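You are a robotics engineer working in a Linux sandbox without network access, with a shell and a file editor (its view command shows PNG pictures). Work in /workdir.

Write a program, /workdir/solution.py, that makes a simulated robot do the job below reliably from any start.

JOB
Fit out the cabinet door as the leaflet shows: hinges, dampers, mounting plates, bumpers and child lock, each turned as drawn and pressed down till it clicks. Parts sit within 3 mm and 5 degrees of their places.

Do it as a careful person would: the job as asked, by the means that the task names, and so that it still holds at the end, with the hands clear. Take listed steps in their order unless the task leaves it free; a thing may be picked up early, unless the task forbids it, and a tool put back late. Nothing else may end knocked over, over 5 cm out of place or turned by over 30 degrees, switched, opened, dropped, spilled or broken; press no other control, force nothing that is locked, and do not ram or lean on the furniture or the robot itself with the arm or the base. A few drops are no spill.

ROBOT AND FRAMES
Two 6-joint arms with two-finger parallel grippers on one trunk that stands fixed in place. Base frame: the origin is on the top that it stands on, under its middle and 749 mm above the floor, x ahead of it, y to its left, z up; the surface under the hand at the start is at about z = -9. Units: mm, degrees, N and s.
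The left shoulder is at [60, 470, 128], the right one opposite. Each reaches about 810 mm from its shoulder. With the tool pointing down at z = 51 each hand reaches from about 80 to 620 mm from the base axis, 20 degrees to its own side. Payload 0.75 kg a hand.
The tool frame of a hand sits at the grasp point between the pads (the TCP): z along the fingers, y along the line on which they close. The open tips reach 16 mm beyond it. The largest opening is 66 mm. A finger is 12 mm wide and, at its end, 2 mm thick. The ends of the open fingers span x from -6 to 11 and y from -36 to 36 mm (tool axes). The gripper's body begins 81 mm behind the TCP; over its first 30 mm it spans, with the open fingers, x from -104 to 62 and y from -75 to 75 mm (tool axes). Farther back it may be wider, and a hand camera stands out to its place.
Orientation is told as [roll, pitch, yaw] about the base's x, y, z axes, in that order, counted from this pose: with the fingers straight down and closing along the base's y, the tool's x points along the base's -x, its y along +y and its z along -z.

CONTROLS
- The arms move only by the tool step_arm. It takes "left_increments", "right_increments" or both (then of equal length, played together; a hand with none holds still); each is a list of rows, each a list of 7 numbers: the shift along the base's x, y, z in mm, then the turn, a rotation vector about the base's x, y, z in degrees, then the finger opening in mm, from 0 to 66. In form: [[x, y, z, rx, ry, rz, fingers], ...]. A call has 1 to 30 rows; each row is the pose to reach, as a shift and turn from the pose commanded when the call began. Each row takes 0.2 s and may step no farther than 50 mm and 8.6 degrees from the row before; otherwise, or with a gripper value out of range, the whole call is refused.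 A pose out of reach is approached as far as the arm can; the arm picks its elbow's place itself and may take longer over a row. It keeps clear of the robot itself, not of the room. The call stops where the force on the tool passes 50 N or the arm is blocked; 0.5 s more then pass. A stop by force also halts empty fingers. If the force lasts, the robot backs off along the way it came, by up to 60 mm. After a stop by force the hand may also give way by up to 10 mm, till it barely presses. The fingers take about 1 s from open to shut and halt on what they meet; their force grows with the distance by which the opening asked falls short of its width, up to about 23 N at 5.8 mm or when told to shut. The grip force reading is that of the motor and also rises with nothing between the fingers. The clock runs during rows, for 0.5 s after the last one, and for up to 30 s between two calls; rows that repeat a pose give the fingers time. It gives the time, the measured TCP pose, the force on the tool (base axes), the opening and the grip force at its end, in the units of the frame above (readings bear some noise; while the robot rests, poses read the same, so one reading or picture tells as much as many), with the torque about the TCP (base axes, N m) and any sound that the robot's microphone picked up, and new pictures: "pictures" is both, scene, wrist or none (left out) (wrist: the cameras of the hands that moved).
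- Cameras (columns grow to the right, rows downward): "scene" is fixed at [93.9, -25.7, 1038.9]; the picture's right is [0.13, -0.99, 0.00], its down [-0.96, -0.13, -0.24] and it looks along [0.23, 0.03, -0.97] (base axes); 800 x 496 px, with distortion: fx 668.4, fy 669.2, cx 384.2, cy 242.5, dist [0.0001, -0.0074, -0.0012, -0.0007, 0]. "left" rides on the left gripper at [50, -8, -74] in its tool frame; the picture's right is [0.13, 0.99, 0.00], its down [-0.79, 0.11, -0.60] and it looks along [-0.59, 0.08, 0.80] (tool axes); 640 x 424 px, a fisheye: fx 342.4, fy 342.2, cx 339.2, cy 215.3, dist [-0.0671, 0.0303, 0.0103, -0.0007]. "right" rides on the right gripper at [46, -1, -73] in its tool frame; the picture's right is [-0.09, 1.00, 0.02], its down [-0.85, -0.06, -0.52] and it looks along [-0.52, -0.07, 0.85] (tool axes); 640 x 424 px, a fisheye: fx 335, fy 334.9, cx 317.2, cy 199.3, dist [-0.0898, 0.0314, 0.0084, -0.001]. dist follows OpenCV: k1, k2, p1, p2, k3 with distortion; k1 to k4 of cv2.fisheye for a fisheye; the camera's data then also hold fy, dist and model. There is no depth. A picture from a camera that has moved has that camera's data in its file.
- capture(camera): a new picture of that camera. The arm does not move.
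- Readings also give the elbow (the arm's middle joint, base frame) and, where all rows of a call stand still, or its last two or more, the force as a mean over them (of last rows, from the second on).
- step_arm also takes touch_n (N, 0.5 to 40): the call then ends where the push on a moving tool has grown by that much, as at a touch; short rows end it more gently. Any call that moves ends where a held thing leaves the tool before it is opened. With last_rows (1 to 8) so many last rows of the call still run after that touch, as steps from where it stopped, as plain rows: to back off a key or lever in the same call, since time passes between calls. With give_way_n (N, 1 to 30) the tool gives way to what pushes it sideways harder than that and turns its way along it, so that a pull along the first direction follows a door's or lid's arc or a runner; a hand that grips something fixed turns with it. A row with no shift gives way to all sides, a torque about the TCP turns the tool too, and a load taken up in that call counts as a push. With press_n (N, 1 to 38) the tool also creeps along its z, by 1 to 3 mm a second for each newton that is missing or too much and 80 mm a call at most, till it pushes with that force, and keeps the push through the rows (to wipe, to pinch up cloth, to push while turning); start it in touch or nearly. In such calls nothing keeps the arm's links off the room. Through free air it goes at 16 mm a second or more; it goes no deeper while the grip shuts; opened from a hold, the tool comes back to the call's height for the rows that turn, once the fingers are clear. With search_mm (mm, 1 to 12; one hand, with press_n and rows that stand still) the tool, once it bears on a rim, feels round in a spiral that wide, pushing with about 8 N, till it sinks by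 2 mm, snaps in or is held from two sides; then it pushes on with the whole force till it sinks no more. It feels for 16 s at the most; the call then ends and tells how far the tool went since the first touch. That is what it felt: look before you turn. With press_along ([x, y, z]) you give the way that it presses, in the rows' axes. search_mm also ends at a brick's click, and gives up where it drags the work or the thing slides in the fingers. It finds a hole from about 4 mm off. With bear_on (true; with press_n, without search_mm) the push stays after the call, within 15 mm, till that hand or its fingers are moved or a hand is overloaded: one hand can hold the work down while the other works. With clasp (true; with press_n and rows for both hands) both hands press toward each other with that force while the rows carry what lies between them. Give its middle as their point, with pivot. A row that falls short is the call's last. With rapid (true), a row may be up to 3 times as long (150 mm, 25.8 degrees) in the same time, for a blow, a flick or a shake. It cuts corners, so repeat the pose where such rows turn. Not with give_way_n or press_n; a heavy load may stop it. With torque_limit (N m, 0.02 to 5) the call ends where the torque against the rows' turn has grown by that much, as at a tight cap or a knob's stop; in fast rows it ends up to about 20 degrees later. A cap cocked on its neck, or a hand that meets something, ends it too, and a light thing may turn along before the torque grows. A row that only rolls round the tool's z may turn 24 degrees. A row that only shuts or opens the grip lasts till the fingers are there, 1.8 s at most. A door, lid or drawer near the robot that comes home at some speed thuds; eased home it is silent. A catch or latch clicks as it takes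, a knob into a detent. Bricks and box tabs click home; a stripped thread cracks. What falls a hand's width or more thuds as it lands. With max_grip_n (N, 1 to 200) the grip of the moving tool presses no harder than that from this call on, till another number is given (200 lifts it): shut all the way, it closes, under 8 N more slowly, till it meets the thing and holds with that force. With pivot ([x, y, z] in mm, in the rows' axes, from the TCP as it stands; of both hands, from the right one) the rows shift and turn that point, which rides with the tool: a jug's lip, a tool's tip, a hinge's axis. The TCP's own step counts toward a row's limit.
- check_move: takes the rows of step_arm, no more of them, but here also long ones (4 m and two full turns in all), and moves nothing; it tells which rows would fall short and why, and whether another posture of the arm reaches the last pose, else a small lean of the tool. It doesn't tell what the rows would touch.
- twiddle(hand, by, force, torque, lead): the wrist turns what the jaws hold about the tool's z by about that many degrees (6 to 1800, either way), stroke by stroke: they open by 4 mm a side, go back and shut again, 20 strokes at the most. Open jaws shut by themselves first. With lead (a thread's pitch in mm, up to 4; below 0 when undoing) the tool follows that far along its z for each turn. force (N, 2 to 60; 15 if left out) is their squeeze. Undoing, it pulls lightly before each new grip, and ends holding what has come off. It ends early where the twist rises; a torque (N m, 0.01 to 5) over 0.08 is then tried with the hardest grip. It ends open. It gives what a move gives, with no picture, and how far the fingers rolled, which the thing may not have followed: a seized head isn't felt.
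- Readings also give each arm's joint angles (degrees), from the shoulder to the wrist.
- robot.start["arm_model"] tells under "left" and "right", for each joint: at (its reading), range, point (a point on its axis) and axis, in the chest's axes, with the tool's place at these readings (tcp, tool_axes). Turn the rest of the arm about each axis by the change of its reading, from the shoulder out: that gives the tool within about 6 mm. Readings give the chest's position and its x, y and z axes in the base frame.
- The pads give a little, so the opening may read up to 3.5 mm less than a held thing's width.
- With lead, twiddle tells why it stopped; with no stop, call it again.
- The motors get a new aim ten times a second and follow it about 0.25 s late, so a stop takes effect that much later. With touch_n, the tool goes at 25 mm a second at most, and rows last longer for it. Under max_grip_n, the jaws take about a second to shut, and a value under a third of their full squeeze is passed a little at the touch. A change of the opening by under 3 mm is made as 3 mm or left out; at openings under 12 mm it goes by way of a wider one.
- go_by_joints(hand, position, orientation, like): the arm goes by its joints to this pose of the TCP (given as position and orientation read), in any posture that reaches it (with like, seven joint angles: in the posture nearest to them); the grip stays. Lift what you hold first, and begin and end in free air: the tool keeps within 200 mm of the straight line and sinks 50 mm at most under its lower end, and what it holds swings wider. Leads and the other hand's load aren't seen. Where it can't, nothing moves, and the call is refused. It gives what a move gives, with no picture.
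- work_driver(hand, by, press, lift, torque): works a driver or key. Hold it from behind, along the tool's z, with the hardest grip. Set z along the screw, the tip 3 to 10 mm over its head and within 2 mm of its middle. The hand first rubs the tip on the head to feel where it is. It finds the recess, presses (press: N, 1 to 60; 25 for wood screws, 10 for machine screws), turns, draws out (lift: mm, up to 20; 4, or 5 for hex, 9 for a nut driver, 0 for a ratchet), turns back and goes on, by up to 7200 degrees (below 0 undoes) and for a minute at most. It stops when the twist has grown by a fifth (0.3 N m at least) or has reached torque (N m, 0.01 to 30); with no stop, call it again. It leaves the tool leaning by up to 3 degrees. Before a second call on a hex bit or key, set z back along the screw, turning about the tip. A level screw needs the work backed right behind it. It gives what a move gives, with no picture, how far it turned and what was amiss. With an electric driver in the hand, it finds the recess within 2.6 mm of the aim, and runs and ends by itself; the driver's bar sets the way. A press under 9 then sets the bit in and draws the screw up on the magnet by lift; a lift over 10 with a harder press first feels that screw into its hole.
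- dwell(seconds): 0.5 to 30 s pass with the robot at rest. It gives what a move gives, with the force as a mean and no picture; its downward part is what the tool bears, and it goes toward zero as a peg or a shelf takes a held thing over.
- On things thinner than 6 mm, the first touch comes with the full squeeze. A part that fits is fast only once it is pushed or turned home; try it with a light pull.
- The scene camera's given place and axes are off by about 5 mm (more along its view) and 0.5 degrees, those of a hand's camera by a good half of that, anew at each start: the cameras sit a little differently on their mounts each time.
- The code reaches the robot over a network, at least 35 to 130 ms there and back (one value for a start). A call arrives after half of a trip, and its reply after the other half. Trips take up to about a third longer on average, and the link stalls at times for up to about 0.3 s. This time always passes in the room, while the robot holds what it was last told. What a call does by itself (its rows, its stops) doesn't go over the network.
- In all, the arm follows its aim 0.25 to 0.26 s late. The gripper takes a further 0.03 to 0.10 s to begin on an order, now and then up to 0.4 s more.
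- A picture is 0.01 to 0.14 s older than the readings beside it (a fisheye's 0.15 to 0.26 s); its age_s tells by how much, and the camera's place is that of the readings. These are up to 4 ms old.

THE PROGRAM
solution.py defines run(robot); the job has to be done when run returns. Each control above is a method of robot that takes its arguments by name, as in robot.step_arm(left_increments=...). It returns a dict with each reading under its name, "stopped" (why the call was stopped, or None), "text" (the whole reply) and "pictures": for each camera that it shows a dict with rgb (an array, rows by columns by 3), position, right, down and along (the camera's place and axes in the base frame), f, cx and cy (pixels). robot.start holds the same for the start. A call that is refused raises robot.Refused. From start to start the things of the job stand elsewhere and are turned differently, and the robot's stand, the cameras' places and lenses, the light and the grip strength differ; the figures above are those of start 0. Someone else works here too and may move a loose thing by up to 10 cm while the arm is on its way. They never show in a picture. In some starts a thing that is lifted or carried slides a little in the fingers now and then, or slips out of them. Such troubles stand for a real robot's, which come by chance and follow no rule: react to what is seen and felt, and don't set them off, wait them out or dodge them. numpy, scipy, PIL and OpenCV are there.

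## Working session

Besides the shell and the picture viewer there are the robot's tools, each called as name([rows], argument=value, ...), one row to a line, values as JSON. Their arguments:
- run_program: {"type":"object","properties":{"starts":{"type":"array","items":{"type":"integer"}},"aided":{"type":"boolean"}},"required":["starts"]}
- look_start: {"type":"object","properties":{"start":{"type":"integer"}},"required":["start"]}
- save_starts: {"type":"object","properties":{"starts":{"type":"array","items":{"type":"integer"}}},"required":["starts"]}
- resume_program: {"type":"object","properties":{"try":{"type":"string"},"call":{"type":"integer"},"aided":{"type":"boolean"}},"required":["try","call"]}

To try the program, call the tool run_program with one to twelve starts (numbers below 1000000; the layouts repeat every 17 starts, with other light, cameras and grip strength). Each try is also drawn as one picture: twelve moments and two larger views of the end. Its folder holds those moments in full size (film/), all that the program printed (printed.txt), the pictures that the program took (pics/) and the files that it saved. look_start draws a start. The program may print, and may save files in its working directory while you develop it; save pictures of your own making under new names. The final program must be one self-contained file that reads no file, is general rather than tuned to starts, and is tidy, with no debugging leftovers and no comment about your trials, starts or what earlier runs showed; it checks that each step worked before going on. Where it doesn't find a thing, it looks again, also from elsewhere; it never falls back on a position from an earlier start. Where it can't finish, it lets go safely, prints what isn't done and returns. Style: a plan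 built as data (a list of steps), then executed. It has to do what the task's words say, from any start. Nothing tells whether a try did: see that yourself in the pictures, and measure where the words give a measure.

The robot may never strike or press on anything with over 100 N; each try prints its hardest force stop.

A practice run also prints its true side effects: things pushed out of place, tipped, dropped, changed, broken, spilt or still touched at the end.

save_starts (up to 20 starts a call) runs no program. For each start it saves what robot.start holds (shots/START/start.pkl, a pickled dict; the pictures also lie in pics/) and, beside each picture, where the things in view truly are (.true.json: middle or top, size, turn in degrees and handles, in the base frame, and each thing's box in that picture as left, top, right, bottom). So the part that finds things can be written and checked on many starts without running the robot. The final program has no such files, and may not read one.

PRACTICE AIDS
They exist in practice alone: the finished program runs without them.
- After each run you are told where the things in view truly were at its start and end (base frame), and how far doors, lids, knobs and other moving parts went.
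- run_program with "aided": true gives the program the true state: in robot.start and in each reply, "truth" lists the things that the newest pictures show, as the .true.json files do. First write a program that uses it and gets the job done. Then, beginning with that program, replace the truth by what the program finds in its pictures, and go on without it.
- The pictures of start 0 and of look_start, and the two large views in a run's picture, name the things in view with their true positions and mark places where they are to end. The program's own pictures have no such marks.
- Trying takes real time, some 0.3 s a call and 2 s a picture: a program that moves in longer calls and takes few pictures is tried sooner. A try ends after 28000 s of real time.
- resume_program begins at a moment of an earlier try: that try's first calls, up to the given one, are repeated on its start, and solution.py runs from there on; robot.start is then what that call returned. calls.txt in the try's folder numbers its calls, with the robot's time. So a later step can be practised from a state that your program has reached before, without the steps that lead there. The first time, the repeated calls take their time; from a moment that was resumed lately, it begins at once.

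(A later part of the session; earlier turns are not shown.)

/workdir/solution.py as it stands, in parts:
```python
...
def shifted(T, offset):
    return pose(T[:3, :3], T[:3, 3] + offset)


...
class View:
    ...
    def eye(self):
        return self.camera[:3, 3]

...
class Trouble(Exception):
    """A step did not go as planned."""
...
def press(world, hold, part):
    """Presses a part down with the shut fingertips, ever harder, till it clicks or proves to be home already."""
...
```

resume_program(try="059_start404", call=383)

```text
start 404: the program ran to its end; ended at 592 s after 1 calls; force stops 1, the hardest at 50 N; side effects: none; picture: runs/061_start404/film.png
truly, at the start (base frame, mm): bored cabinet door middle [399.0, 99.0, 9.0], turned -80.0 degrees; cup hinge middle [406.0, 367.0, 52.0], turned -91.0 degrees; cup hinge middle [479.0, -162.0, 52.0], turned -77.0 degrees; hinge damper middle [311.0, 256.0, 9.0], turned 107.0 degrees; hinge damper middle [445.0, -293.0, 9.0], turned 91.0 degrees; mounting plate middle [349.0, 392.0, 50.0], turned 81.0 degrees; mounting plate middle [425.0, -199.0, 50.0], turned 103.0 degrees; door bumper middle [209.0, 351.0, 5.0], turned -1.0 degrees; door bumper middle [309.0, -298.0, 5.0], turned -54.0 degrees; child lock middle [266.0, -185.0, 12.0], turned 103.0 degrees; second hinge board middle [411.0, -175.0, 17.0], turned -79.0 degrees; door leaflet middle [638.0, 135.0, 123.0], turned -85.0 degrees; first hinge board middle [337.0, 368.0, 17.0], turned -91.0 degrees
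truly, at the end (base frame, mm): bored cabinet door middle [396.0, 101.0, 9.0], turned -80.0 degrees; cup hinge middle [475.0, 210.0, 49.0], turned -79.0 degrees; cup hinge middle [509.0, 27.0, 49.0], turned -80.0 degrees; hinge damper middle [311.0, 256.0, 9.0], turned 106.0 degrees; hinge damper middle [445.0, -293.0, 9.0], turned 91.0 degrees; mounting plate middle [348.0, 392.0, 50.0], turned 81.0 degrees; mounting plate middle [424.0, -200.0, 50.0], turned 103.0 degrees; door bumper middle [209.0, 351.0, 5.0], turned -1.0 degrees; door bumper middle [309.0, -298.0, 5.0], turned -54.0 degrees; child lock middle [266.0, -185.0, 12.0], turned 103.0 degrees; door leaflet middle [638.0, 135.0, 123.0], turned -85.0 degrees; second hinge board middle [410.0, -176.0, 17.0], turned -79.0 degrees; first hinge board middle [336.0, 368.0, 17.0], turned -91.0 degrees
t: 590.4
left_position: [516.8, 28.1, 110.5]
left_orientation: [-21.1, 3.4, 46.3]
left_wrist_force: [-10.2, 9.8, -2.0]
left_ft_torque: [0.02, -0.09, 0.03]
left_finger_gap: 0.0
left_grasp_force: 0.0
left_joint angles: [43.0, 48.5, 0.0, 38.7, 3.7, 71.7, 89.3]
left_elbow: [252.9, 290.0, 282.0]
left joints allow a turn about the tool's z of: [260.0, -80.0]
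heard: snap
stops so far: 1, the hardest at 50 N
stopped in row 4 (left hand): the force on the tool passed its limit at 50 N (the readings are from after the stop); the commanded pose is now the measured one
t: 592.0
left_position: [516.8, 28.0, 110.8]
left_orientation: [-21.1, 3.5, 46.3]
left_wrist_force: [-11.0, 10.5, -2.5]
left_mean force: [-11.28, 10.51, -2.44]
left_ft_torque: [-0.05, -0.1, 0.05]
left_finger_gap: 0.0
left_grasp_force: 0.1
left_joint angles: [43.0, 48.5, 0.0, 38.7, 3.7, 71.8, 89.3]
left_elbow: [252.9, 290.0, 282.0]
stops so far: 1, the hardest at 50 N
```

resume_program(try="059_start404", call=425)

```text
start 404: the program ran to its end; ended at 651 s after 1 calls; force stops 2, the hardest at 50 N; side effects: none; picture: runs/062_start404/film.png
truly, at the start (base frame, mm): bored cabinet door middle [399.0, 99.0, 9.0], turned -80.0 degrees; cup hinge middle [406.0, 367.0, 52.0], turned -91.0 degrees; cup hinge middle [479.0, -162.0, 52.0], turned -77.0 degrees; hinge damper middle [311.0, 256.0, 9.0], turned 107.0 degrees; hinge damper middle [445.0, -293.0, 9.0], turned 91.0 degrees; mounting plate middle [349.0, 392.0, 50.0], turned 81.0 degrees; mounting plate middle [425.0, -199.0, 50.0], turned 103.0 degrees; door bumper middle [209.0, 351.0, 5.0], turned -1.0 degrees; door bumper middle [309.0, -298.0, 5.0], turned -54.0 degrees; child lock middle [266.0, -185.0, 12.0], turned 103.0 degrees; second hinge board middle [411.0, -175.0, 17.0], turned -79.0 degrees; door leaflet middle [638.0, 135.0, 123.0], turned -85.0 degrees; first hinge board middle [337.0, 368.0, 17.0], turned -91.0 degrees
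truly, at the end (base frame, mm): bored cabinet door middle [396.0, 101.0, 9.0], turned -80.0 degrees; cup hinge middle [475.0, 211.0, 49.0], turned -79.0 degrees; cup hinge middle [509.0, 27.0, 49.0], turned -80.0 degrees; hinge damper middle [311.0, 257.0, 9.0], turned 106.0 degrees; hinge damper middle [445.0, -293.0, 9.0], turned 91.0 degrees; mounting plate middle [348.0, 392.0, 50.0], turned 81.0 degrees; mounting plate middle [424.0, -200.0, 50.0], turned 103.0 degrees; door bumper middle [209.0, 351.0, 5.0], turned -1.0 degrees; door bumper middle [309.0, -298.0, 5.0], turned -54.0 degrees; child lock middle [266.0, -185.0, 12.0], turned 103.0 degrees; door leaflet middle [638.0, 135.0, 123.0], turned -85.0 degrees; second hinge board middle [410.0, -176.0, 17.0], turned -79.0 degrees; first hinge board middle [336.0, 368.0, 17.0], turned -91.0 degrees
t: 649.1
left_position: [508.7, 26.9, 110.3]
left_orientation: [18.0, -3.5, -133.3]
left_wrist_force: [-10.4, 10.2, -2.2]
left_ft_torque: [0.02, -0.1, 0.03]
left_finger_gap: 0.0
left_grasp_force: 0.0
left_joint angles: [43.6, 50.7, 0.0, 33.9, 3.3, 77.3, -89.4]
left_elbow: [254.9, 284.0, 272.0]
left joints allow a turn about the tool's z of: [80.0, -260.0]
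stops so far: 2, the hardest at 50 N
stopped in row 4 (left hand): the force on the tool passed its limit at 50 N (the readings are from after the stop); the commanded pose is now the measured one
t: 650.7
left_position: [508.6, 27.0, 110.5]
left_orientation: [18.0, -3.5, -133.3]
left_wrist_force: [-11.0, 11.2, -2.1]
left_mean force: [-11.45, 10.8, -2.63]
left_ft_torque: [-0.02, -0.05, 0.02]
left_finger_gap: 0.0
left_grasp_force: 0.1
left_joint angles: [43.6, 50.7, 0.0, 33.8, 3.3, 77.4, -89.4]
left_elbow: [254.9, 284.0, 272.0]
stops so far: 2, the hardest at 50 N
```

resume_program(try="059_start404", call=467)

```text
start 404: the program ran to its end; ended at 715 s after 1 calls; force stops 1, the hardest at 50 N; side effects: dr hinge1 is still touched; picture: runs/063_start404/film.png
truly, at the start (base frame, mm): bored cabinet door middle [399.0, 99.0, 9.0], turned -80.0 degrees; cup hinge middle [406.0, 367.0, 52.0], turned -91.0 degrees; cup hinge middle [479.0, -162.0, 52.0], turned -77.0 degrees; hinge damper middle [311.0, 256.0, 9.0], turned 107.0 degrees; hinge damper middle [445.0, -293.0, 9.0], turned 91.0 degrees; mounting plate middle [349.0, 392.0, 50.0], turned 81.0 degrees; mounting plate middle [425.0, -199.0, 50.0], turned 103.0 degrees; door bumper middle [209.0, 351.0, 5.0], turned -1.0 degrees; door bumper middle [309.0, -298.0, 5.0], turned -54.0 degrees; child lock middle [266.0, -185.0, 12.0], turned 103.0 degrees; second hinge board middle [411.0, -175.0, 17.0], turned -79.0 degrees; door leaflet middle [638.0, 135.0, 123.0], turned -85.0 degrees; first hinge board middle [337.0, 368.0, 17.0], turned -91.0 degrees
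truly, at the end (base frame, mm): bored cabinet door middle [395.0, 103.0, 9.0], turned -79.0 degrees; cup hinge middle [473.0, 212.0, 49.0], turned -79.0 degrees; cup hinge middle [508.0, 29.0, 49.0], turned -80.0 degrees; hinge damper middle [311.0, 258.0, 9.0], turned 103.0 degrees; hinge damper middle [445.0, -293.0, 9.0], turned 91.0 degrees; mounting plate middle [424.0, -200.0, 50.0], turned 103.0 degrees; door bumper middle [209.0, 351.0, 5.0], turned -1.0 degrees; door bumper middle [309.0, -298.0, 5.0], turned -54.0 degrees; child lock middle [266.0, -185.0, 12.0], turned 103.0 degrees; door leaflet middle [638.0, 135.0, 123.0], turned -85.0 degrees; second hinge board middle [410.0, -176.0, 17.0], turned -79.0 degrees; first hinge board middle [336.0, 368.0, 17.0], turned -91.0 degrees
t: 713.0
left_position: [508.3, 30.9, 109.5]
left_orientation: [20.8, -3.2, -164.0]
left_wrist_force: [-23.2, 18.8, 33.5]
left_ft_torque: [-0.14, -0.79, -0.02]
left_finger_gap: 0.0
left_grasp_force: 19.7
left_joint angles: [40.0, 52.6, 0.0, 31.1, 14.1, 80.7, -123.8]
left_elbow: [269.9, 294.0, 263.0]
left joints allow a turn about the tool's z of: [50.0, -290.0]
stops so far: 2, the hardest at 50 N
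t: 714.6
left_position: [508.3, 30.9, 109.5]
left_orientation: [20.8, -3.2, -164.0]
left_wrist_force: [-23.7, 19.7, 33.7]
left_mean force: [-24.15, 19.28, 33.17]
left_ft_torque: [-0.17, -0.75, -0.04]
left_finger_gap: 0.0
left_grasp_force: 19.2
left_joint angles: [40.0, 52.6, 0.0, 31.1, 14.1, 80.7, -123.8]
left_elbow: [269.9, 293.1, 262.9]
stops so far: 2, the hardest at 50 N
```

```bash
cd /workdir && cp tmp/final_v10.py solution.py && cmp solution.py runs/055_start403/solution.py && echo restored; grep -n "def plan_press" -A45 solution.py
```

```text
restored
1940:def plan_press(world, part, seat):
1941-    """The hold that sets the edge of the shut fingertips level on the top of a part."""
1942-    top, holds = apply(seat.pose, np.multiply(HANDLING[part.kind].top, world.scale)), []
1943-    with world.without(part):
1944-        for arm, lean, swing, spin in itertools.product(world.arms, (0, 10, 20, 30, 38), range(-90, 91, 30), (-90, 90)):
1945-            x, y, _ = top - arm.linkage.shoulder
1946-            rotation = turn(Z, np.degrees(np.arctan2(y, x)) + swing) @ turn(Y, -lean) @ turn(Z, spin) @ TOOL_DOWN
1947-            edge = TIP - 1.7 * np.sign(rotation[2, 1].round(3)) * Y
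1948-            T = pose(rotation, top - rotation @ edge)
1949-            if arm.linkage.margin(arm.solve(T)) > 0:
1950-                holds.append(rate(world, arm, Grasp(inverse(seat.pose) @ T, 0, lean / 15), replace(seat, depth=0)))
1951-    best = min(holds, key=lambda hold: hold.cost, default=None)
1952-    if best is None or best.cost == np.inf:
1953-        raise Trouble(f"the {part.kind} is out of reach")
1954-    return best
1955-
1956-
1957-# ---------------------------------------------------------------- taking, setting down and pressing parts
1958-
1959-def check_grip(arm):
1960-    if arm.gap < max(arm.grasp.width * (0.5 if arm.grasp.rough else 0.9) - 2.5, 1.5):
1961-        kind, arm.load = arm.load.kind, None
1962-        raise Trouble(f"the {kind} has slipped out of the {arm.side} hand")
1963-
1964-
1965-def fit_load(arm, view):
1966-    """The load's fit as it was held, turned or shifted across the line of sight, or else slid down."""
1967-    shape, T = arm.load.shape, view.tool @ arm.load.pose
1968-    sight = unit(TIP - apply(inverse(view.tool), view.eye))
1969-    across, down = unit(np.cross(Y, sight)), unit(view.tool[2, 1] * view.tool[:3, 1] - Z)
1970-    pinch = inverse(arm.load.pose) @ pose(np.c_[across, np.cross(sight, across), sight], TIP)
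1971-    play, turns = (1, 8) if arm.grasp.rough else (0.5, (0.7, 5, 1))
1972-    fits = [fit_shape(shape, T, [view], stiffness(0.03, 0.1, pinch), (2,))]
1973-    for degrees, mm in itertools.product((0, -10, 10), (0, -3.5, 3.5)):
1974-        guess = T @ pinch @ pose(turn(Y, degrees), mm * X) @ inverse(pinch)
1975-        fits.append(fit_shape(shape, guess, [view], stiffness((3, play, 0.1), turns, pinch), (8, 5, 3, 2)))
1976-    if fits[0].score < max(0.5, 0.8 * max(fit.score for fit in fits)):
1977-        slack = stiffness((3, play, 3), turns, pinch)
1978-        for drop, mm in itertools.product(np.arange(0, 0.7 * shape.radius, 4), (0, -3.5, 3.5)):
1979-            guess = shifted(T, drop * down + mm * view.tool[:3, :3] @ across)
1980-            fits.append(fit_shape(shape, guess, [view], slack, (12, 8, 5, 3, 2)))
1981-    return max(fits, key=lambda fit: fit.merit + 2 * (fit is fits[0]) - sum(apart(fit.pose @ pinch, T @ pinch)) / 3)
1982-
1983-
1984-def check_load(world, arm, view):
1985-    """Checks that the load is still there and, if it shows well enough, how it sits between the fingers."""
```

```bash
cd /workdir && cat build.sh && f=$(grep -l "^def press" src/*) && echo $f && grep -n "^def press" -A30 $f
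```

```text
#!/bin/bash
# build.sh        -> final (lines ending in #D stripped);  build.sh dev -> with debug lines
cd /workdir
if [ -n "$1" ]; then cat src/*.py exp/debug.py > solution.py; else cat src/*.py | grep -v '#D$' > solution.py; fi
python3 -c "exec(open('/workdir/solution.py').read())" && wc -l solution.py
src/84_handling.py
220:def press(world, hold, part):
221-    """Presses a part down with the shut fingertips, ever harder, till it clicks or proves to be home already."""
222-    arm, seat, clicks = hold.arm, hold.place.tracker(), hold.arm.clicks
223-    arm.opening = 0.0
224-    approach(world, arm, lambda: shifted(seat(), 25 * Z) @ hold.grasp.pose)
225-    home, proud = seat() @ hold.grasp.pose, np.clip(part.pose[2, 3] - seat()[2, 3], 1, None)
226-    arm.creep(shifted(home, (proud + height) * Z) for height in (15, 11, 7, 4, 1.5))
227-    part.presses += 1
228-    landing, relief = arm.tool[:3, 3], np.zeros(3)
229-    for force in range(2, 64, 4):
230-        arm.push(shifted(home, relief + proud * Z), force)
231-        proud = min(proud, arm.tool[2, 3] - home[2, 3])
232-        landing = arm.tool[:3, 3] if force < 8 else landing
233-        relief += np.clip(landing - arm.tool[:3, 3], -1.5, 1.5) * LEVEL
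234-        note("%d:%.1f" % (force, arm.tool[2, 3] - home[2, 3]) + "(%.1f,%.1f)" % tuple((arm.tool[:3, 3] - landing)[:2]) * int(force > 20))  #D
235-        if arm.clicks > clicks or proud < -3 or np.linalg.norm(arm.force) > 42:
236-            break
237-    say("press", arm.side, "tilt %d" % angle(home[:3, 2], -Z), (arm.tool - home)[:3, 3], arm.force, "clicks", arm.clicks - clicks)  #D
238-    arm.push(shifted(home, max(proud, 0) * Z))
239-    try:
240-        arm.slide(shifted(home, 25 * Z), 8)
241-    finally:
242-        if arm.clicks > clicks or part.presses > 1 and -1.5 < proud < 0.4 * (part.presses - 1):
243-            part.pose, part.clicked = seat(), True
244-    if not part.clicked:
245-        raise Trouble(f"the {part.kind} does not click")
246-
247-
```

```bash
cd /workdir && export OMP_NUM_THREADS=1 OPENBLAS_NUM_THREADS=1 && python - <<'E'
p='src/84_handling.py'
L=open(p).read().split('\n')
a=next(i for i,l in enumerate(L) if l=='    for force in range(2, 64, 4):')
b=next(i for i in range(a,len(L)) if L[i]=='    try:')
assert b-a==10
L[a:b+1]=['    try:']+['    '+l for l in L[a:b]]
open(p,'w').write('\n'.join(L))
E
./build.sh && diff tmp/final_v10.py solution.py; cp solution.py tmp/final_v11.py
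```

```text
2353 solution.py
2173,2180d2172
<     for force in range(2, 64, 4):
<         arm.push(shifted(home, relief + proud * Z), force)
<         proud = min(proud, arm.tool[2, 3] - home[2, 3])
<         landing = arm.tool[:3, 3] if force < 8 else landing
<         relief += np.clip(landing - arm.tool[:3, 3], -1.5, 1.5) * LEVEL
<         if arm.clicks > clicks or proud < -3 or np.linalg.norm(arm.force) > 42:
<             break
<     arm.push(shifted(home, max(proud, 0) * Z))
2181a2174,2181
>         for force in range(2, 64, 4):
>             arm.push(shifted(home, relief + proud * Z), force)
>             proud = min(proud, arm.tool[2, 3] - home[2, 3])
>             landing = arm.tool[:3, 3] if force < 8 else landing
>             relief += np.clip(landing - arm.tool[:3, 3], -1.5, 1.5) * LEVEL
>             if arm.clicks > clicks or proud < -3 or np.linalg.norm(arm.force) > 42:
>                 break
>         arm.push(shifted(home, max(proud, 0) * Z))
```

```bash
cd /workdir && cmp solution.py tmp/final_v11.py && echo "v11 in place" && grep -n "^def press" -A24 solution.py
```

```text
v11 in place
2164:def press(world, hold, part):
2165-    """Presses a part down with the shut fingertips, ever harder, till it clicks or proves to be home already."""
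2166-    arm, seat, clicks = hold.arm, hold.place.tracker(), hold.arm.clicks
2167-    arm.opening = 0.0
2168-    approach(world, arm, lambda: shifted(seat(), 25 * Z) @ hold.grasp.pose)
2169-    home, proud = seat() @ hold.grasp.pose, np.clip(part.pose[2, 3] - seat()[2, 3], 1, None)
2170-    arm.creep(shifted(home, (proud + height) * Z) for height in (15, 11, 7, 4, 1.5))
2171-    part.presses += 1
2172-    landing, relief = arm.tool[:3, 3], np.zeros(3)
2173-    try:
2174-        for force in range(2, 64, 4):
2175-            arm.push(shifted(home, relief + proud * Z), force)
2176-            proud = min(proud, arm.tool[2, 3] - home[2, 3])
2177-            landing = arm.tool[:3, 3] if force < 8 else landing
2178-            relief += np.clip(landing - arm.tool[:3, 3], -1.5, 1.5) * LEVEL
2179-            if arm.clicks > clicks or proud < -3 or np.linalg.norm(arm.force) > 42:
2180-                break
2181-        arm.push(shifted(home, max(proud, 0) * Z))
2182-        arm.slide(shifted(home, 25 * Z), 8)
2183-    finally:
2184-        if arm.clicks > clicks or part.presses > 1 and -1.5 < proud < 0.4 * (part.presses - 1):
2185-            part.pose, part.clicked = seat(), True
2186-    if not part.clicked:
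2187-        raise Trouble(f"the {part.kind} does not click")
2188-
```

run_program(starts=[404,409,410,411,412,413])

```text
start 404: the program ran to its end; ended at 2334 s after 1567 calls; force stops 0; side effects: none; picture: runs/064_start404/film.png
truly, at the start (base frame, mm): bored cabinet door middle [399.0, 99.0, 9.0], turned -80.0 degrees; cup hinge middle [406.0, 367.0, 52.0], turned -91.0 degrees; cup hinge middle [479.0, -162.0, 52.0], turned -77.0 degrees; hinge damper middle [311.0, 256.0, 9.0], turned 107.0 degrees; hinge damper middle [445.0, -293.0, 9.0], turned 91.0 degrees; mounting plate middle [349.0, 392.0, 50.0], turned 81.0 degrees; mounting plate middle [425.0, -199.0, 50.0], turned 103.0 degrees; door bumper middle [209.0, 351.0, 5.0], turned -1.0 degrees; door bumper middle [309.0, -298.0, 5.0], turned -54.0 degrees; child lock middle [266.0, -185.0, 12.0], turned 103.0 degrees; second hinge board middle [411.0, -175.0, 17.0], turned -79.0 degrees; door leaflet middle [638.0, 135.0, 123.0], turned -85.0 degrees; first hinge board middle [337.0, 368.0, 17.0], turned -91.0 degrees
truly, at the end (base frame, mm): bored cabinet door middle [398.0, 100.0, 9.0], turned -81.0 degrees; cup hinge middle [480.0, 208.0, 49.0], turned -81.0 degrees; cup hinge middle [509.0, 24.0, 49.0], turned -80.0 degrees; hinge damper middle [469.0, 206.0, 28.0], turned -81.0 degrees; hinge damper middle [498.0, 22.0, 28.0], turned -81.0 degrees; mounting plate middle [506.0, 212.0, 70.0], turned -81.0 degrees; mounting plate middle [535.0, 28.0, 70.0], turned -80.0 degrees; door bumper middle [276.0, 219.0, 21.0], turned 46.0 degrees; door bumper middle [320.0, -51.0, 21.0], turned -58.0 degrees; child lock middle [311.0, 86.0, 36.0], turned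 -81.0 degrees; first hinge board middle [337.0, 368.0, 17.0], turned -91.0 degrees; second hinge board middle [410.0, -177.0, 17.0], turned -79.0 degrees
fit the first hinge: the hinge has slid in the fingers
fit the first mounting plate: the plate has slid in the fingers
fit the second mounting plate: the door has been moved
The door is fitted out.

start 409: the program ran to its end; ended at 1900 s after 1308 calls; force stops 0; side effects: none; picture: runs/064_start409/film.png
truly, at the start (base frame, mm): bored cabinet door middle [333.0, 44.0, 3.0], turned 173.0 degrees; cup hinge middle [366.0, 329.0, 42.0], turned -98.0 degrees; cup hinge middle [374.0, -216.0, 42.0], turned -103.0 degrees; hinge damper middle [421.0, 306.0, 3.0], turned -108.0 degrees; hinge damper middle [318.0, -155.0, 21.0], turned -130.0 degrees; mounting plate middle [321.0, 375.0, 41.0], turned 80.0 degrees; mounting plate middle [304.0, -220.0, 41.0], turned 84.0 degrees; door bumper middle [276.0, 445.0, 1.0], turned 78.0 degrees; door bumper middle [405.0, -105.0, 0.0], turned 176.0 degrees; child lock middle [172.0, -233.0, 6.0], turned 62.0 degrees; door leaflet middle [605.0, 39.0, 123.0], turned -93.0 degrees; second hinge board middle [313.0, -202.0, 10.0], turned -103.0 degrees; first hinge board middle [303.0, 338.0, 10.0], turned -98.0 degrees
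truly, at the end (base frame, mm): bored cabinet door middle [333.0, 45.0, 3.0], turned 172.0 degrees; cup hinge middle [236.0, -31.0, 39.0], turned 173.0 degrees; cup hinge middle [405.0, -54.0, 39.0], turned 172.0 degrees; hinge damper middle [238.0, -21.0, 20.0], turned 172.0 degrees; hinge damper middle [406.0, -44.0, 20.0], turned 172.0 degrees; mounting plate middle [233.0, -55.0, 59.0], turned 172.0 degrees; mounting plate middle [401.0, -78.0, 59.0], turned 172.0 degrees; door bumper middle [469.0, 120.0, 14.0], turned 16.0 degrees; door bumper middle [222.0, 154.0, 14.0], turned -163.0 degrees; child lock middle [344.0, 125.0, 27.0], turned 172.0 degrees; first hinge board middle [303.0, 338.0, 10.0], turned -98.0 degrees; second hinge board middle [312.0, -202.0, 10.0], turned -103.0 degrees
The door is fitted out.

start 410: the program ran to its end; ended at 1794 s after 1250 calls; force stops 0; side effects: none; picture: runs/064_start410/film.png
truly, at the start (base frame, mm): bored cabinet door middle [273.0, -39.0, 1.0], turned 86.0 degrees; cup hinge middle [378.0, 245.0, 43.0], turned -102.0 degrees; cup hinge middle [356.0, -301.0, 43.0], turned -91.0 degrees; hinge damper middle [254.0, 146.0, 1.0], turned 90.0 degrees; hinge damper middle [416.0, -268.0, 1.0], turned 90.0 degrees; mounting plate middle [315.0, 315.0, 41.0], turned -107.0 degrees; mounting plate middle [300.0, -338.0, 41.0], turned 91.0 degrees; door bumper middle [227.0, 225.0, 15.0], turned 117.0 degrees; door bumper middle [213.0, -247.0, 15.0], turned 149.0 degrees; child lock middle [211.0, -338.0, 30.0], turned -91.0 degrees; second hinge board middle [288.0, -299.0, 9.0], turned -91.0 degrees; first hinge board middle [312.0, 259.0, 9.0], turned -102.0 degrees; door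 leaflet middle [557.0, -181.0, 115.0], turned -96.0 degrees
truly, at the end (base frame, mm): bored cabinet door middle [272.0, -39.0, 1.0], turned 86.0 degrees; cup hinge middle [184.0, 59.0, 40.0], turned 86.0 degrees; cup hinge middle [170.0, -123.0, 40.0], turned 86.0 degrees; hinge damper middle [195.0, 58.0, 20.0], turned 85.0 degrees; hinge damper middle [181.0, -124.0, 20.0], turned 85.0 degrees; mounting plate middle [159.0, 61.0, 61.0], turned 86.0 degrees; mounting plate middle [145.0, -121.0, 61.0], turned 86.0 degrees; door bumper middle [382.0, 87.0, 12.0], turned -10.0 degrees; door bumper middle [362.0, -180.0, 12.0], turned -10.0 degrees; child lock middle [358.0, -46.0, 27.0], turned 85.0 degrees; second hinge board middle [288.0, -299.0, 9.0], turned -91.0 degrees; first hinge board middle [312.0, 259.0, 9.0], turned -102.0 degrees; door leaflet middle [557.0, -181.0, 115.0], turned -96.0 degrees
The door is fitted out.

start 411: the program ran to its end; ended at 2746 s after 1809 calls; force stops 0; side effects: none; picture: runs/064_start411/film.png
truly, at the start (base frame, mm): bored cabinet door middle [313.0, 44.0, 4.0], turned -3.0 degrees; cup hinge middle [387.0, 293.0, 46.0], turned -103.0 degrees; cup hinge middle [357.0, -220.0, 46.0], turned -82.0 degrees; hinge damper middle [247.0, 181.0, 7.0], turned 0.0 degrees; hinge damper middle [243.0, -353.0, 7.0], turned -9.0 degrees; mounting plate middle [348.0, 340.0, 44.0], turned 51.0 degrees; mounting plate middle [307.0, -258.0, 44.0], turned 108.0 degrees; door bumper middle [236.0, 276.0, 18.0], turned -75.0 degrees; door bumper middle [216.0, -136.0, 1.0], turned -166.0 degrees; child lock middle [179.0, -364.0, 7.0], turned 165.0 degrees; second hinge board middle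 [290.0, -228.0, 12.0], turned -84.0 degrees; door leaflet middle [599.0, 5.0, 122.0], turned -94.0 degrees; first hinge board middle [322.0, 308.0, 12.0], turned -103.0 degrees
truly, at the end (base frame, mm): bored cabinet door middle [312.0, 41.0, 4.0], turned -3.0 degrees; cup hinge middle [408.0, 131.0, 43.0], turned -3.0 degrees; cup hinge middle [226.0, 140.0, 43.0], turned -3.0 degrees; hinge damper middle [407.0, 121.0, 23.0], turned -3.0 degrees; hinge damper middle [225.0, 129.0, 23.0], turned -3.0 degrees; mounting plate middle [409.0, 157.0, 63.0], turned -3.0 degrees; mounting plate middle [227.0, 165.0, 63.0], turned -3.0 degrees; door bumper middle [175.0, -52.0, 15.0], turned 13.0 degrees; door bumper middle [441.0, -64.0, 15.0], turned -105.0 degrees; child lock middle [309.0, -45.0, 30.0], turned -3.0 degrees; first hinge board middle [321.0, 308.0, 12.0], turned -103.0 degrees; second hinge board middle [290.0, -228.0, 12.0], turned -84.0 degrees
fit the first damper: the damper has slid in the fingers
fit the first mounting plate: the plate is not where it was
The door is fitted out.

start 412: the program ran to its end; ended at 2177 s after 1479 calls; force stops 0; side effects: none; picture: runs/064_start412/film.png
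truly, at the start (base frame, mm): bored cabinet door middle [320.0, 14.0, 4.0], turned -88.0 degrees; cup hinge middle [337.0, 267.0, 44.0], turned -90.0 degrees; cup hinge middle [379.0, -280.0, 44.0], turned -90.0 degrees; hinge damper middle [368.0, 418.0, 2.0], turned 175.0 degrees; hinge damper middle [373.0, -178.0, 4.0], turned 166.0 degrees; mounting plate middle [283.0, 317.0, 42.0], turned 93.0 degrees; mounting plate middle [299.0, -339.0, 42.0], turned 73.0 degrees; door bumper middle [199.0, 220.0, 17.0], turned -66.0 degrees; door bumper middle [241.0, -232.0, 17.0], turned -24.0 degrees; child lock middle [312.0, -389.0, 10.0], turned -6.0 degrees; second hinge board middle [314.0, -280.0, 11.0], turned -90.0 degrees; first hinge board middle [272.0, 268.0, 11.0], turned -90.0 degrees
truly, at the end (base frame, mm): bored cabinet door middle [320.0, 14.0, 4.0], turned -88.0 degrees; cup hinge middle [407.0, 105.0, 41.0], turned -88.0 degrees; cup hinge middle [414.0, -70.0, 41.0], turned -88.0 degrees; hinge damper middle [404.0, -70.0, 22.0], turned -88.0 degrees; mounting plate middle [431.0, 106.0, 61.0], turned -88.0 degrees; mounting plate middle [439.0, -69.0, 61.0], turned -89.0 degrees; door bumper middle [219.0, 138.0, 15.0], turned 2.0 degrees; door bumper middle [230.0, -118.0, 15.0], turned 7.0 degrees; child lock middle [237.0, 10.0, 29.0], turned -87.0 degrees; second hinge board middle [313.0, -281.0, 11.0], turned -90.0 degrees; first hinge board middle [272.0, 268.0, 11.0], turned -90.0 degrees
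The door is fitted out.

start 413: the program ran to its end; ended at 2300 s after 1529 calls; force stops 0; side effects: none; picture: runs/064_start413/film.png
truly, at the start (base frame, mm): bored cabinet door middle [379.0, 40.0, 3.0], turned -90.0 degrees; cup hinge middle [466.0, 365.0, 47.0], turned -82.0 degrees; cup hinge middle [431.0, -237.0, 47.0], turned -94.0 degrees; hinge damper middle [420.0, 214.0, 4.0], turned 91.0 degrees; hinge damper middle [361.0, -138.0, 32.0], turned 35.0 degrees; mounting plate middle [401.0, 388.0, 46.0], turned 78.0 degrees; mounting plate middle [369.0, -273.0, 46.0], turned 82.0 degrees; door bumper middle [523.0, 430.0, 0.0], turned 81.0 degrees; door bumper middle [489.0, -308.0, 0.0], turned 132.0 degrees; child lock middle [225.0, -350.0, 6.0], turned -27.0 degrees; second hinge board middle [360.0, -234.0, 12.0], turned -92.0 degrees; door leaflet middle [627.0, -59.0, 115.0], turned -93.0 degrees; first hinge board middle [395.0, 354.0, 12.0], turned -82.0 degrees
truly, at the end (base frame, mm): bored cabinet door middle [379.0, 40.0, 3.0], turned -90.0 degrees; cup hinge middle [480.0, 136.0, 44.0], turned -89.0 degrees; cup hinge middle [480.0, -57.0, 44.0], turned -90.0 degrees; hinge damper middle [468.0, 136.0, 23.0], turned -89.0 degrees; hinge damper middle [468.0, -57.0, 23.0], turned -90.0 degrees; mounting plate middle [507.0, 136.0, 66.0], turned -89.0 degrees; mounting plate middle [506.0, -57.0, 66.0], turned -91.0 degrees; door bumper middle [274.0, 181.0, 15.0], turned 61.0 degrees; door bumper middle [274.0, -101.0, 15.0], turned 74.0 degrees; child lock middle [288.0, 40.0, 31.0], turned -90.0 degrees; first hinge board middle [395.0, 354.0, 12.0], turned -82.0 degrees; second hinge board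 middle [360.0, -234.0, 12.0], turned -92.0 degrees
The door is fitted out.
```

```bash
cd /workdir/dev && export OMP_NUM_THREADS=1 OPENBLAS_NUM_THREADS=1 && N=8 python pv.py 064_start412 397 105 25 35 830 1479; cd .. && cat > dev/ends.py <<'E'
import cv2, numpy as np, sys, glob
ims=[]
for d in sorted(glob.glob(f'/workdir/runs/{sys.argv[1]}_start*')):
    im=cv2.resize(cv2.imread(sorted(glob.glob(d+'/film/*'))[-1]),(640,400)); cv2.putText(im,d.split('start')[1],(560,30),0,1,(0,0,255),2); ims.append(im)
ims+=[ims[0]*0]*(len(ims)%2)
cv2.imwrite('/workdir/tmp/ends.png',np.vstack([np.hstack(ims[i:i+2]) for i in range(0,len(ims),2)]))
E
python dev/ends.py 064
```

```text
(no output)
```

View /workdir/tmp/ends.png

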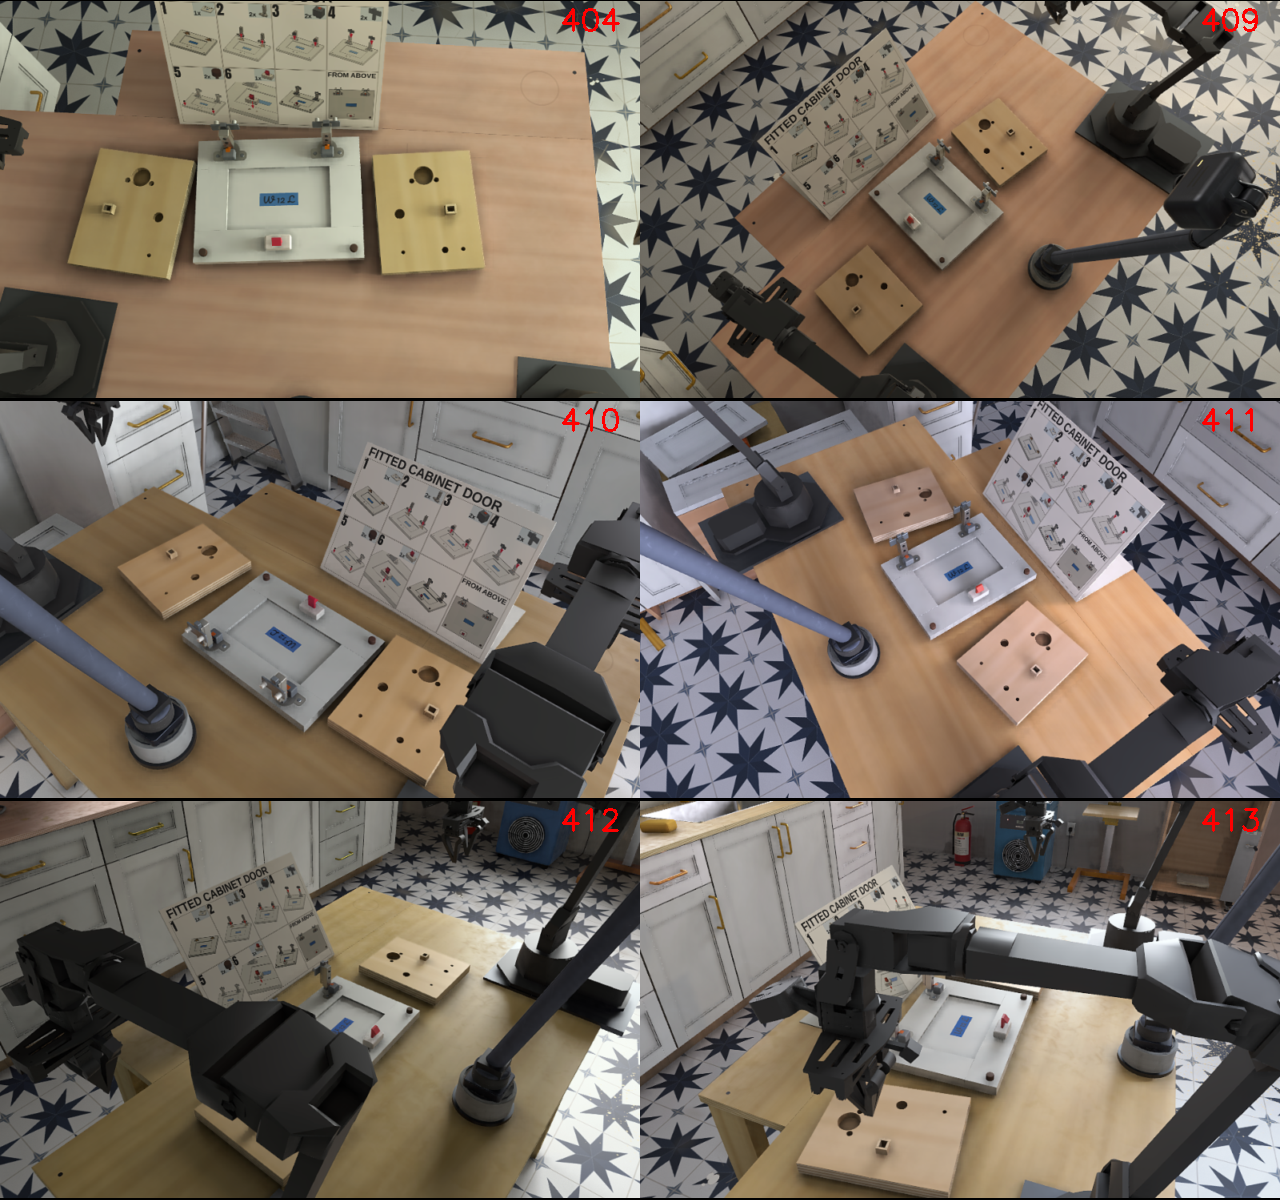

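View /workdir/tmp/m.png

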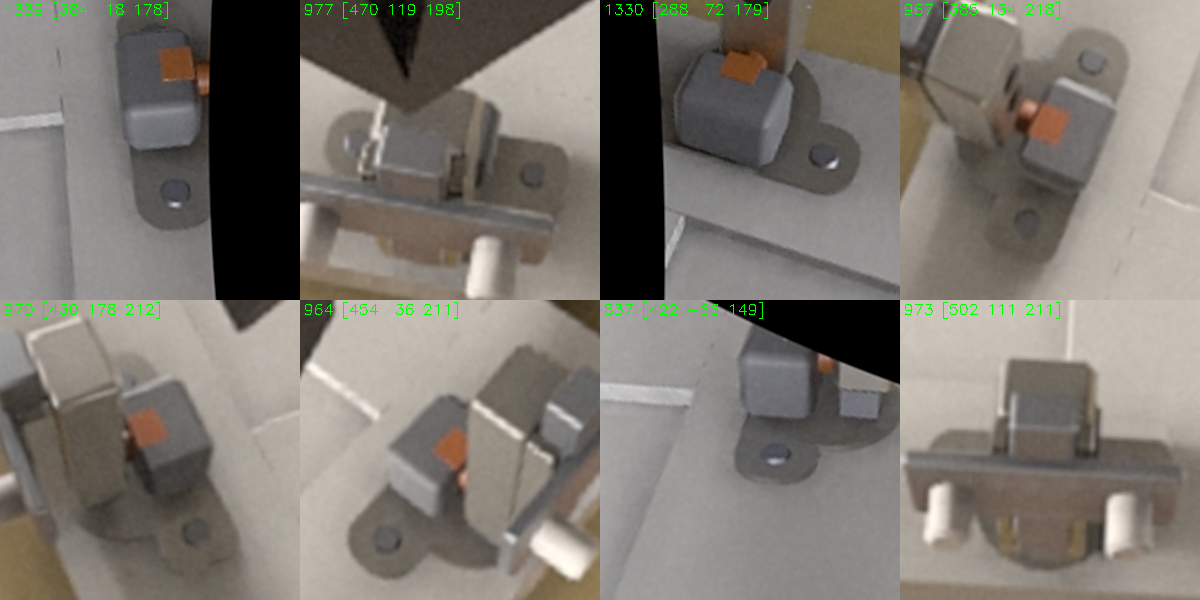

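```bash
cd /workdir && export OMP_NUM_THREADS=1 OPENBLAS_NUM_THREADS=1 && python - <<'E'
import importlib.util, sys, numpy as np
from types import SimpleNamespace as NS
for name,path in (('v10','tmp/final_v10.py'),('v11','solution.py')):
    spec=importlib.util.spec_from_file_location(name,path); m=importlib.util.module_from_spec(spec); sys.modules[name]=m; spec.loader.exec_module(m)
    m.approach=lambda *a:None
    for snap in (1,0):
        class A:
            clicks=0; force=np.zeros(3); tool=m.shifted(np.eye(4),2*m.Z)
            def creep(s,t): list(t)
            def slide(s,*a): pass
            def push(s,T,f=0):
                if f>=38: s.clicks+=snap; raise m.Trouble('stop')
        part=NS(pose=m.shifted(np.eye(4),2*m.Z),presses=0,clicked=False,kind='hinge')
        try: m.press(None,NS(arm=A(),place=NS(tracker=lambda:lambda:np.eye(4)),grasp=NS(pose=np.eye(4))),part)
        except m.Trouble as t: print(name,'snap in the stopped call:',snap,'-> clicked',part.clicked)
E
cmp solution.py tmp/final_v11.py && echo v11
```

```text
v10 snap in the stopped call: 1 -> clicked False
v10 snap in the stopped call: 0 -> clicked False
v11 snap in the stopped call: 1 -> clicked True
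v11 snap in the stopped call: 0 -> clicked False
v11
```

run_program(starts=[414,415,416,417,418,419])

```text
start 414: the program ran to its end; ended at 2192 s after 1415 calls; force stops 0; side effects: none; picture: runs/065_start414/film.png
truly, at the start (base frame, mm): bored cabinet door middle [350.0, 85.0, 4.0], turned -82.0 degrees; cup hinge middle [406.0, 355.0, 45.0], turned -85.0 degrees; cup hinge middle [453.0, -193.0, 45.0], turned -87.0 degrees; hinge damper middle [183.0, 277.0, 7.0], turned -68.0 degrees; hinge damper middle [248.0, -285.0, 7.0], turned -84.0 degrees; mounting plate middle [319.0, 408.0, 44.0], turned 72.0 degrees; mounting plate middle [396.0, -226.0, 44.0], turned 96.0 degrees; door bumper middle [362.0, 453.0, 0.0], turned 69.0 degrees; door bumper middle [410.0, -90.0, 0.0], turned 82.0 degrees; child lock middle [499.0, -277.0, 32.0], turned -123.0 degrees; second hinge board middle [386.0, -198.0, 11.0], turned -85.0 degrees; first hinge board middle [338.0, 350.0, 11.0], turned -85.0 degrees; door leaflet middle [634.0, 9.0, 118.0], turned -85.0 degrees
truly, at the end (base frame, mm): bored cabinet door middle [350.0, 85.0, 4.0], turned -82.0 degrees; cup hinge middle [431.0, 188.0, 42.0], turned -82.0 degrees; cup hinge middle [456.0, 8.0, 42.0], turned -82.0 degrees; hinge damper middle [420.0, 186.0, 22.0], turned -82.0 degrees; hinge damper middle [445.0, 7.0, 22.0], turned -83.0 degrees; mounting plate middle [456.0, 191.0, 63.0], turned -81.0 degrees; mounting plate middle [481.0, 12.0, 63.0], turned -82.0 degrees; door bumper middle [233.0, 202.0, 15.0], turned -89.0 degrees; door bumper middle [271.0, -61.0, 15.0], turned -62.0 degrees; child lock middle [265.0, 73.0, 30.0], turned -82.0 degrees; first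 hinge board middle [338.0, 350.0, 11.0], turned -85.0 degrees; second hinge board middle [386.0, -199.0, 11.0], turned -85.0 degrees
The door is fitted out.

start 415: the program ran to its end; ended at 1882 s after 1235 calls; force stops 0; side effects: none; picture: runs/065_start415/film.png
truly, at the start (base frame, mm): bored cabinet door middle [345.0, 53.0, 2.0], turned -85.0 degrees; cup hinge middle [251.0, 417.0, 15.0], turned -33.0 degrees; cup hinge middle [449.0, -217.0, 45.0], turned -83.0 degrees; hinge damper middle [353.0, 184.0, 22.0], turned 65.0 degrees; hinge damper middle [366.0, -174.0, 22.0], turned 174.0 degrees; mounting plate middle [307.0, 354.0, 44.0], turned -85.0 degrees; mounting plate middle [383.0, -245.0, 44.0], turned 106.0 degrees; door bumper middle [440.0, 272.0, -2.0], turned -165.0 degrees; door bumper middle [438.0, -114.0, -1.0], turned -76.0 degrees; child lock middle [304.0, -279.0, 32.0], turned -83.0 degrees; second hinge board middle [378.0, -226.0, 10.0], turned -83.0 degrees; door leaflet middle [616.0, 60.0, 115.0], turned -86.0 degrees; first hinge board middle [307.0, 312.0, 10.0], turned -85.0 degrees
truly, at the end (base frame, mm): bored cabinet door middle [345.0, 53.0, 2.0], turned -85.0 degrees; cup hinge middle [436.0, 157.0, 42.0], turned -85.0 degrees; cup hinge middle [453.0, -34.0, 42.0], turned -85.0 degrees; hinge damper middle [425.0, 156.0, 21.0], turned -85.0 degrees; hinge damper middle [442.0, -35.0, 21.0], turned -85.0 degrees; mounting plate middle [463.0, 160.0, 64.0], turned -85.0 degrees; mounting plate middle [480.0, -31.0, 64.0], turned -83.0 degrees; door bumper middle [228.0, 184.0, 13.0], turned 88.0 degrees; door bumper middle [253.0, -96.0, 13.0], turned 60.0 degrees; child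 lock middle [255.0, 45.0, 29.0], turned -85.0 degrees; first hinge board middle [307.0, 312.0, 10.0], turned -85.0 degrees; second hinge board middle [378.0, -226.0, 10.0], turned -83.0 degrees
The door is fitted out.

start 416: the program ran to its end; ended at 2038 s after 1350 calls; force stops 0; side effects: none; picture: runs/065_start416/film.png
truly, at the start (base frame, mm): bored cabinet door middle [377.0, 76.0, 4.0], turned -179.0 degrees; cup hinge middle [396.0, 374.0, 48.0], turned -89.0 degrees; cup hinge middle [417.0, -232.0, 48.0], turned -96.0 degrees; hinge damper middle [463.0, 349.0, 5.0], turned -2.0 degrees; hinge damper middle [311.0, -382.0, 8.0], turned -126.0 degrees; mounting plate middle [349.0, 409.0, 46.0], turned 72.0 degrees; mounting plate middle [360.0, -245.0, 46.0], turned 69.0 degrees; door bumper middle [361.0, 220.0, 1.0], turned 74.0 degrees; door bumper middle [346.0, -172.0, 16.0], turned -175.0 degrees; child lock middle [284.0, -337.0, 7.0], turned -133.0 degrees; second hinge board middle [347.0, -224.0, 12.0], turned -96.0 degrees; door leaflet middle [644.0, 11.0, 117.0], turned -90.0 degrees; first hinge board middle [325.0, 373.0, 12.0], turned -89.0 degrees
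truly, at the end (base frame, mm): bored cabinet door middle [377.0, 75.0, 4.0], turned -179.0 degrees; cup hinge middle [284.0, -27.0, 45.0], turned -178.0 degrees; cup hinge middle [475.0, -23.0, 45.0], turned -179.0 degrees; hinge damper middle [474.0, -11.0, 24.0], turned -179.0 degrees; hinge damper middle [284.0, -15.0, 24.0], turned -178.0 degrees; mounting plate middle [475.0, -49.0, 66.0], turned -179.0 degrees; mounting plate middle [285.0, -53.0, 66.0], turned 180.0 degrees; door bumper middle [515.0, 182.0, 16.0], turned -165.0 degrees; door bumper middle [235.0, 175.0, 16.0], turned -167.0 degrees; child lock middle [375.0, 165.0, 31.0], turned -178.0 degrees; first hinge board middle [325.0, 373.0, 12.0], turned -89.0 degrees; second hinge board middle [346.0, -224.0, 12.0], turned -96.0 degrees
fit the second damper: the damper has slid in the fingers
fit the second bumper: the bumper has slid in the fingers
The door is fitted out.

start 417: the program ran to its end; ended at 2321 s after 1579 calls; force stops 0; side effects: none; picture: runs/065_start417/film.png
truly, at the start (base frame, mm): bored cabinet door middle [334.0, 38.0, 2.0], turned -83.0 degrees; cup hinge middle [387.0, 347.0, 43.0], turned -75.0 degrees; cup hinge middle [420.0, -217.0, 43.0], turned -76.0 degrees; hinge damper middle [218.0, 421.0, 2.0], turned 66.0 degrees; hinge damper middle [463.0, -140.0, 2.0], turned -7.0 degrees; mounting plate middle [312.0, 387.0, 41.0], turned 100.0 degrees; mounting plate middle [358.0, -289.0, 41.0], turned 91.0 degrees; door bumper middle [225.0, 234.0, -2.0], turned -110.0 degrees; door bumper middle [232.0, -242.0, -2.0], turned 115.0 degrees; child lock middle [237.0, -325.0, 4.0], turned 89.0 degrees; door leaflet middle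 [629.0, -5.0, 123.0], turned -85.0 degrees; second hinge board middle [355.0, -233.0, 9.0], turned -76.0 degrees; first hinge board middle [322.0, 330.0, 9.0], turned -75.0 degrees
truly, at the end (base frame, mm): bored cabinet door middle [333.0, 37.0, 2.0], turned -84.0 degrees; cup hinge middle [417.0, 138.0, 40.0], turned -84.0 degrees; cup hinge middle [437.0, -42.0, 40.0], turned -84.0 degrees; hinge damper middle [406.0, 136.0, 20.0], turned -83.0 degrees; hinge damper middle [426.0, -43.0, 20.0], turned -84.0 degrees; mounting plate middle [442.0, 140.0, 61.0], turned -83.0 degrees; mounting plate middle [462.0, -39.0, 61.0], turned -84.0 degrees; door bumper middle [221.0, 158.0, 13.0], turned 33.0 degrees; door bumper middle [250.0, -105.0, 13.0], turned -29.0 degrees; child lock middle [248.0, 28.0, 27.0], turned -83.0 degrees; first hinge board middle [322.0, 330.0, 9.0], turned -75.0 degrees; second hinge board middle [355.0, -233.0, 9.0], turned -76.0 degrees
fit the first damper: the damper has slid in the fingers
fit the second mounting plate: the plate has slid in the fingers
fit the second mounting plate: the plate has slid in the fingers
fit the second mounting plate: the right arm stopped: stopped in row 1 (right hand): the held thing left the tool; the commanded pose is now the measured one
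fit the second mounting plate: the plate has slipped out of the right hand
fit the second mounting plate: the plate has slid in the fingers
fit the child lock: the lock has slid in the fingers
The door is fitted out.

start 418: the program ran to its end; ended at 2320 s after 1504 calls; force stops 0; side effects: none; picture: runs/065_start418/film.png
truly, at the start (base frame, mm): bored cabinet door middle [194.0, 27.0, 9.0], turned -98.0 degrees; cup hinge middle [350.0, 311.0, 48.0], turned -94.0 degrees; cup hinge middle [315.0, -230.0, 48.0], turned -92.0 degrees; hinge damper middle [400.0, 224.0, 9.0], turned -22.0 degrees; hinge damper middle [188.0, -331.0, 9.0], turned 171.0 degrees; mounting plate middle [296.0, 335.0, 47.0], turned 74.0 degrees; mounting plate middle [245.0, -288.0, 47.0], turned 104.0 degrees; door bumper middle [244.0, 412.0, 6.0], turned -14.0 degrees; door bumper middle [371.0, -283.0, 6.0], turned 24.0 degrees; child lock middle [179.0, -264.0, 36.0], turned -92.0 degrees; first hinge board middle [286.0, 314.0, 16.0], turned -93.0 degrees; second hinge board middle [252.0, -228.0, 16.0], turned -92.0 degrees
truly, at the end (base frame, mm): bored cabinet door middle [192.0, 27.0, 9.0], turned -98.0 degrees; cup hinge middle [293.0, 98.0, 45.0], turned -98.0 degrees; cup hinge middle [268.0, -71.0, 45.0], turned -98.0 degrees; hinge damper middle [283.0, 100.0, 26.0], turned -98.0 degrees; hinge damper middle [258.0, -69.0, 26.0], turned -99.0 degrees; mounting plate middle [316.0, 95.0, 65.0], turned -98.0 degrees; mounting plate middle [292.0, -74.0, 65.0], turned -98.0 degrees; door bumper middle [118.0, 164.0, 20.0], turned -62.0 degrees; door bumper middle [82.0, -84.0, 20.0], turned 49.0 degrees; child lock middle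 [112.0, 38.0, 33.0], turned -98.0 degrees; first hinge board middle [286.0, 314.0, 16.0], turned -93.0 degrees; second hinge board middle [251.0, -228.0, 16.0], turned -92.0 degrees
fit the first bumper: the bumper does not go in
fit the second bumper: the bumper has been moved
fit the second bumper: the bumper is not where it was
The door is fitted out.

start 419: the program ran to its end; ended at 1889 s after 1316 calls; force stops 0; side effects: none; picture: runs/065_start419/film.png
truly, at the start (base frame, mm): bored cabinet door middle [292.0, 25.0, 2.0], turned -92.0 degrees; cup hinge middle [379.0, 305.0, 44.0], turned -97.0 degrees; cup hinge middle [349.0, -267.0, 44.0], turned -107.0 degrees; hinge damper middle [309.0, 445.0, 2.0], turned 18.0 degrees; hinge damper middle [161.0, -212.0, 2.0], turned -109.0 degrees; mounting plate middle [326.0, 337.0, 42.0], turned 93.0 degrees; mounting plate middle [279.0, -258.0, 42.0], turned 85.0 degrees; door bumper middle [229.0, 272.0, 16.0], turned 110.0 degrees; door bumper middle [229.0, -338.0, -2.0], turned -56.0 degrees; child lock middle [198.0, -264.0, 31.0], turned -107.0 degrees; first hinge board middle [311.0, 313.0, 10.0], turned -97.0 degrees; second hinge board middle [283.0, -247.0, 10.0], turned -107.0 degrees
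truly, at the end (base frame, mm): bored cabinet door middle [292.0, 24.0, 2.0], turned -92.0 degrees; cup hinge middle [391.0, 113.0, 41.0], turned -92.0 degrees; cup hinge middle [384.0, -71.0, 41.0], turned -93.0 degrees; hinge damper middle [380.0, 113.0, 20.0], turned -92.0 degrees; hinge damper middle [373.0, -71.0, 20.0], turned -92.0 degrees; mounting plate middle [417.0, 112.0, 62.0], turned -92.0 degrees; mounting plate middle [410.0, -73.0, 62.0], turned -93.0 degrees; door bumper middle [197.0, 163.0, 13.0], turned -132.0 degrees; door bumper middle [187.0, -107.0, 13.0], turned -31.0 degrees; child lock middle [205.0, 28.0, 28.0], turned -92.0 degrees; first hinge board middle [311.0, 314.0, 10.0], turned -97.0 degrees; second hinge board middle [283.0, -247.0, 10.0], turned -107.0 degrees
The door is fitted out.
```

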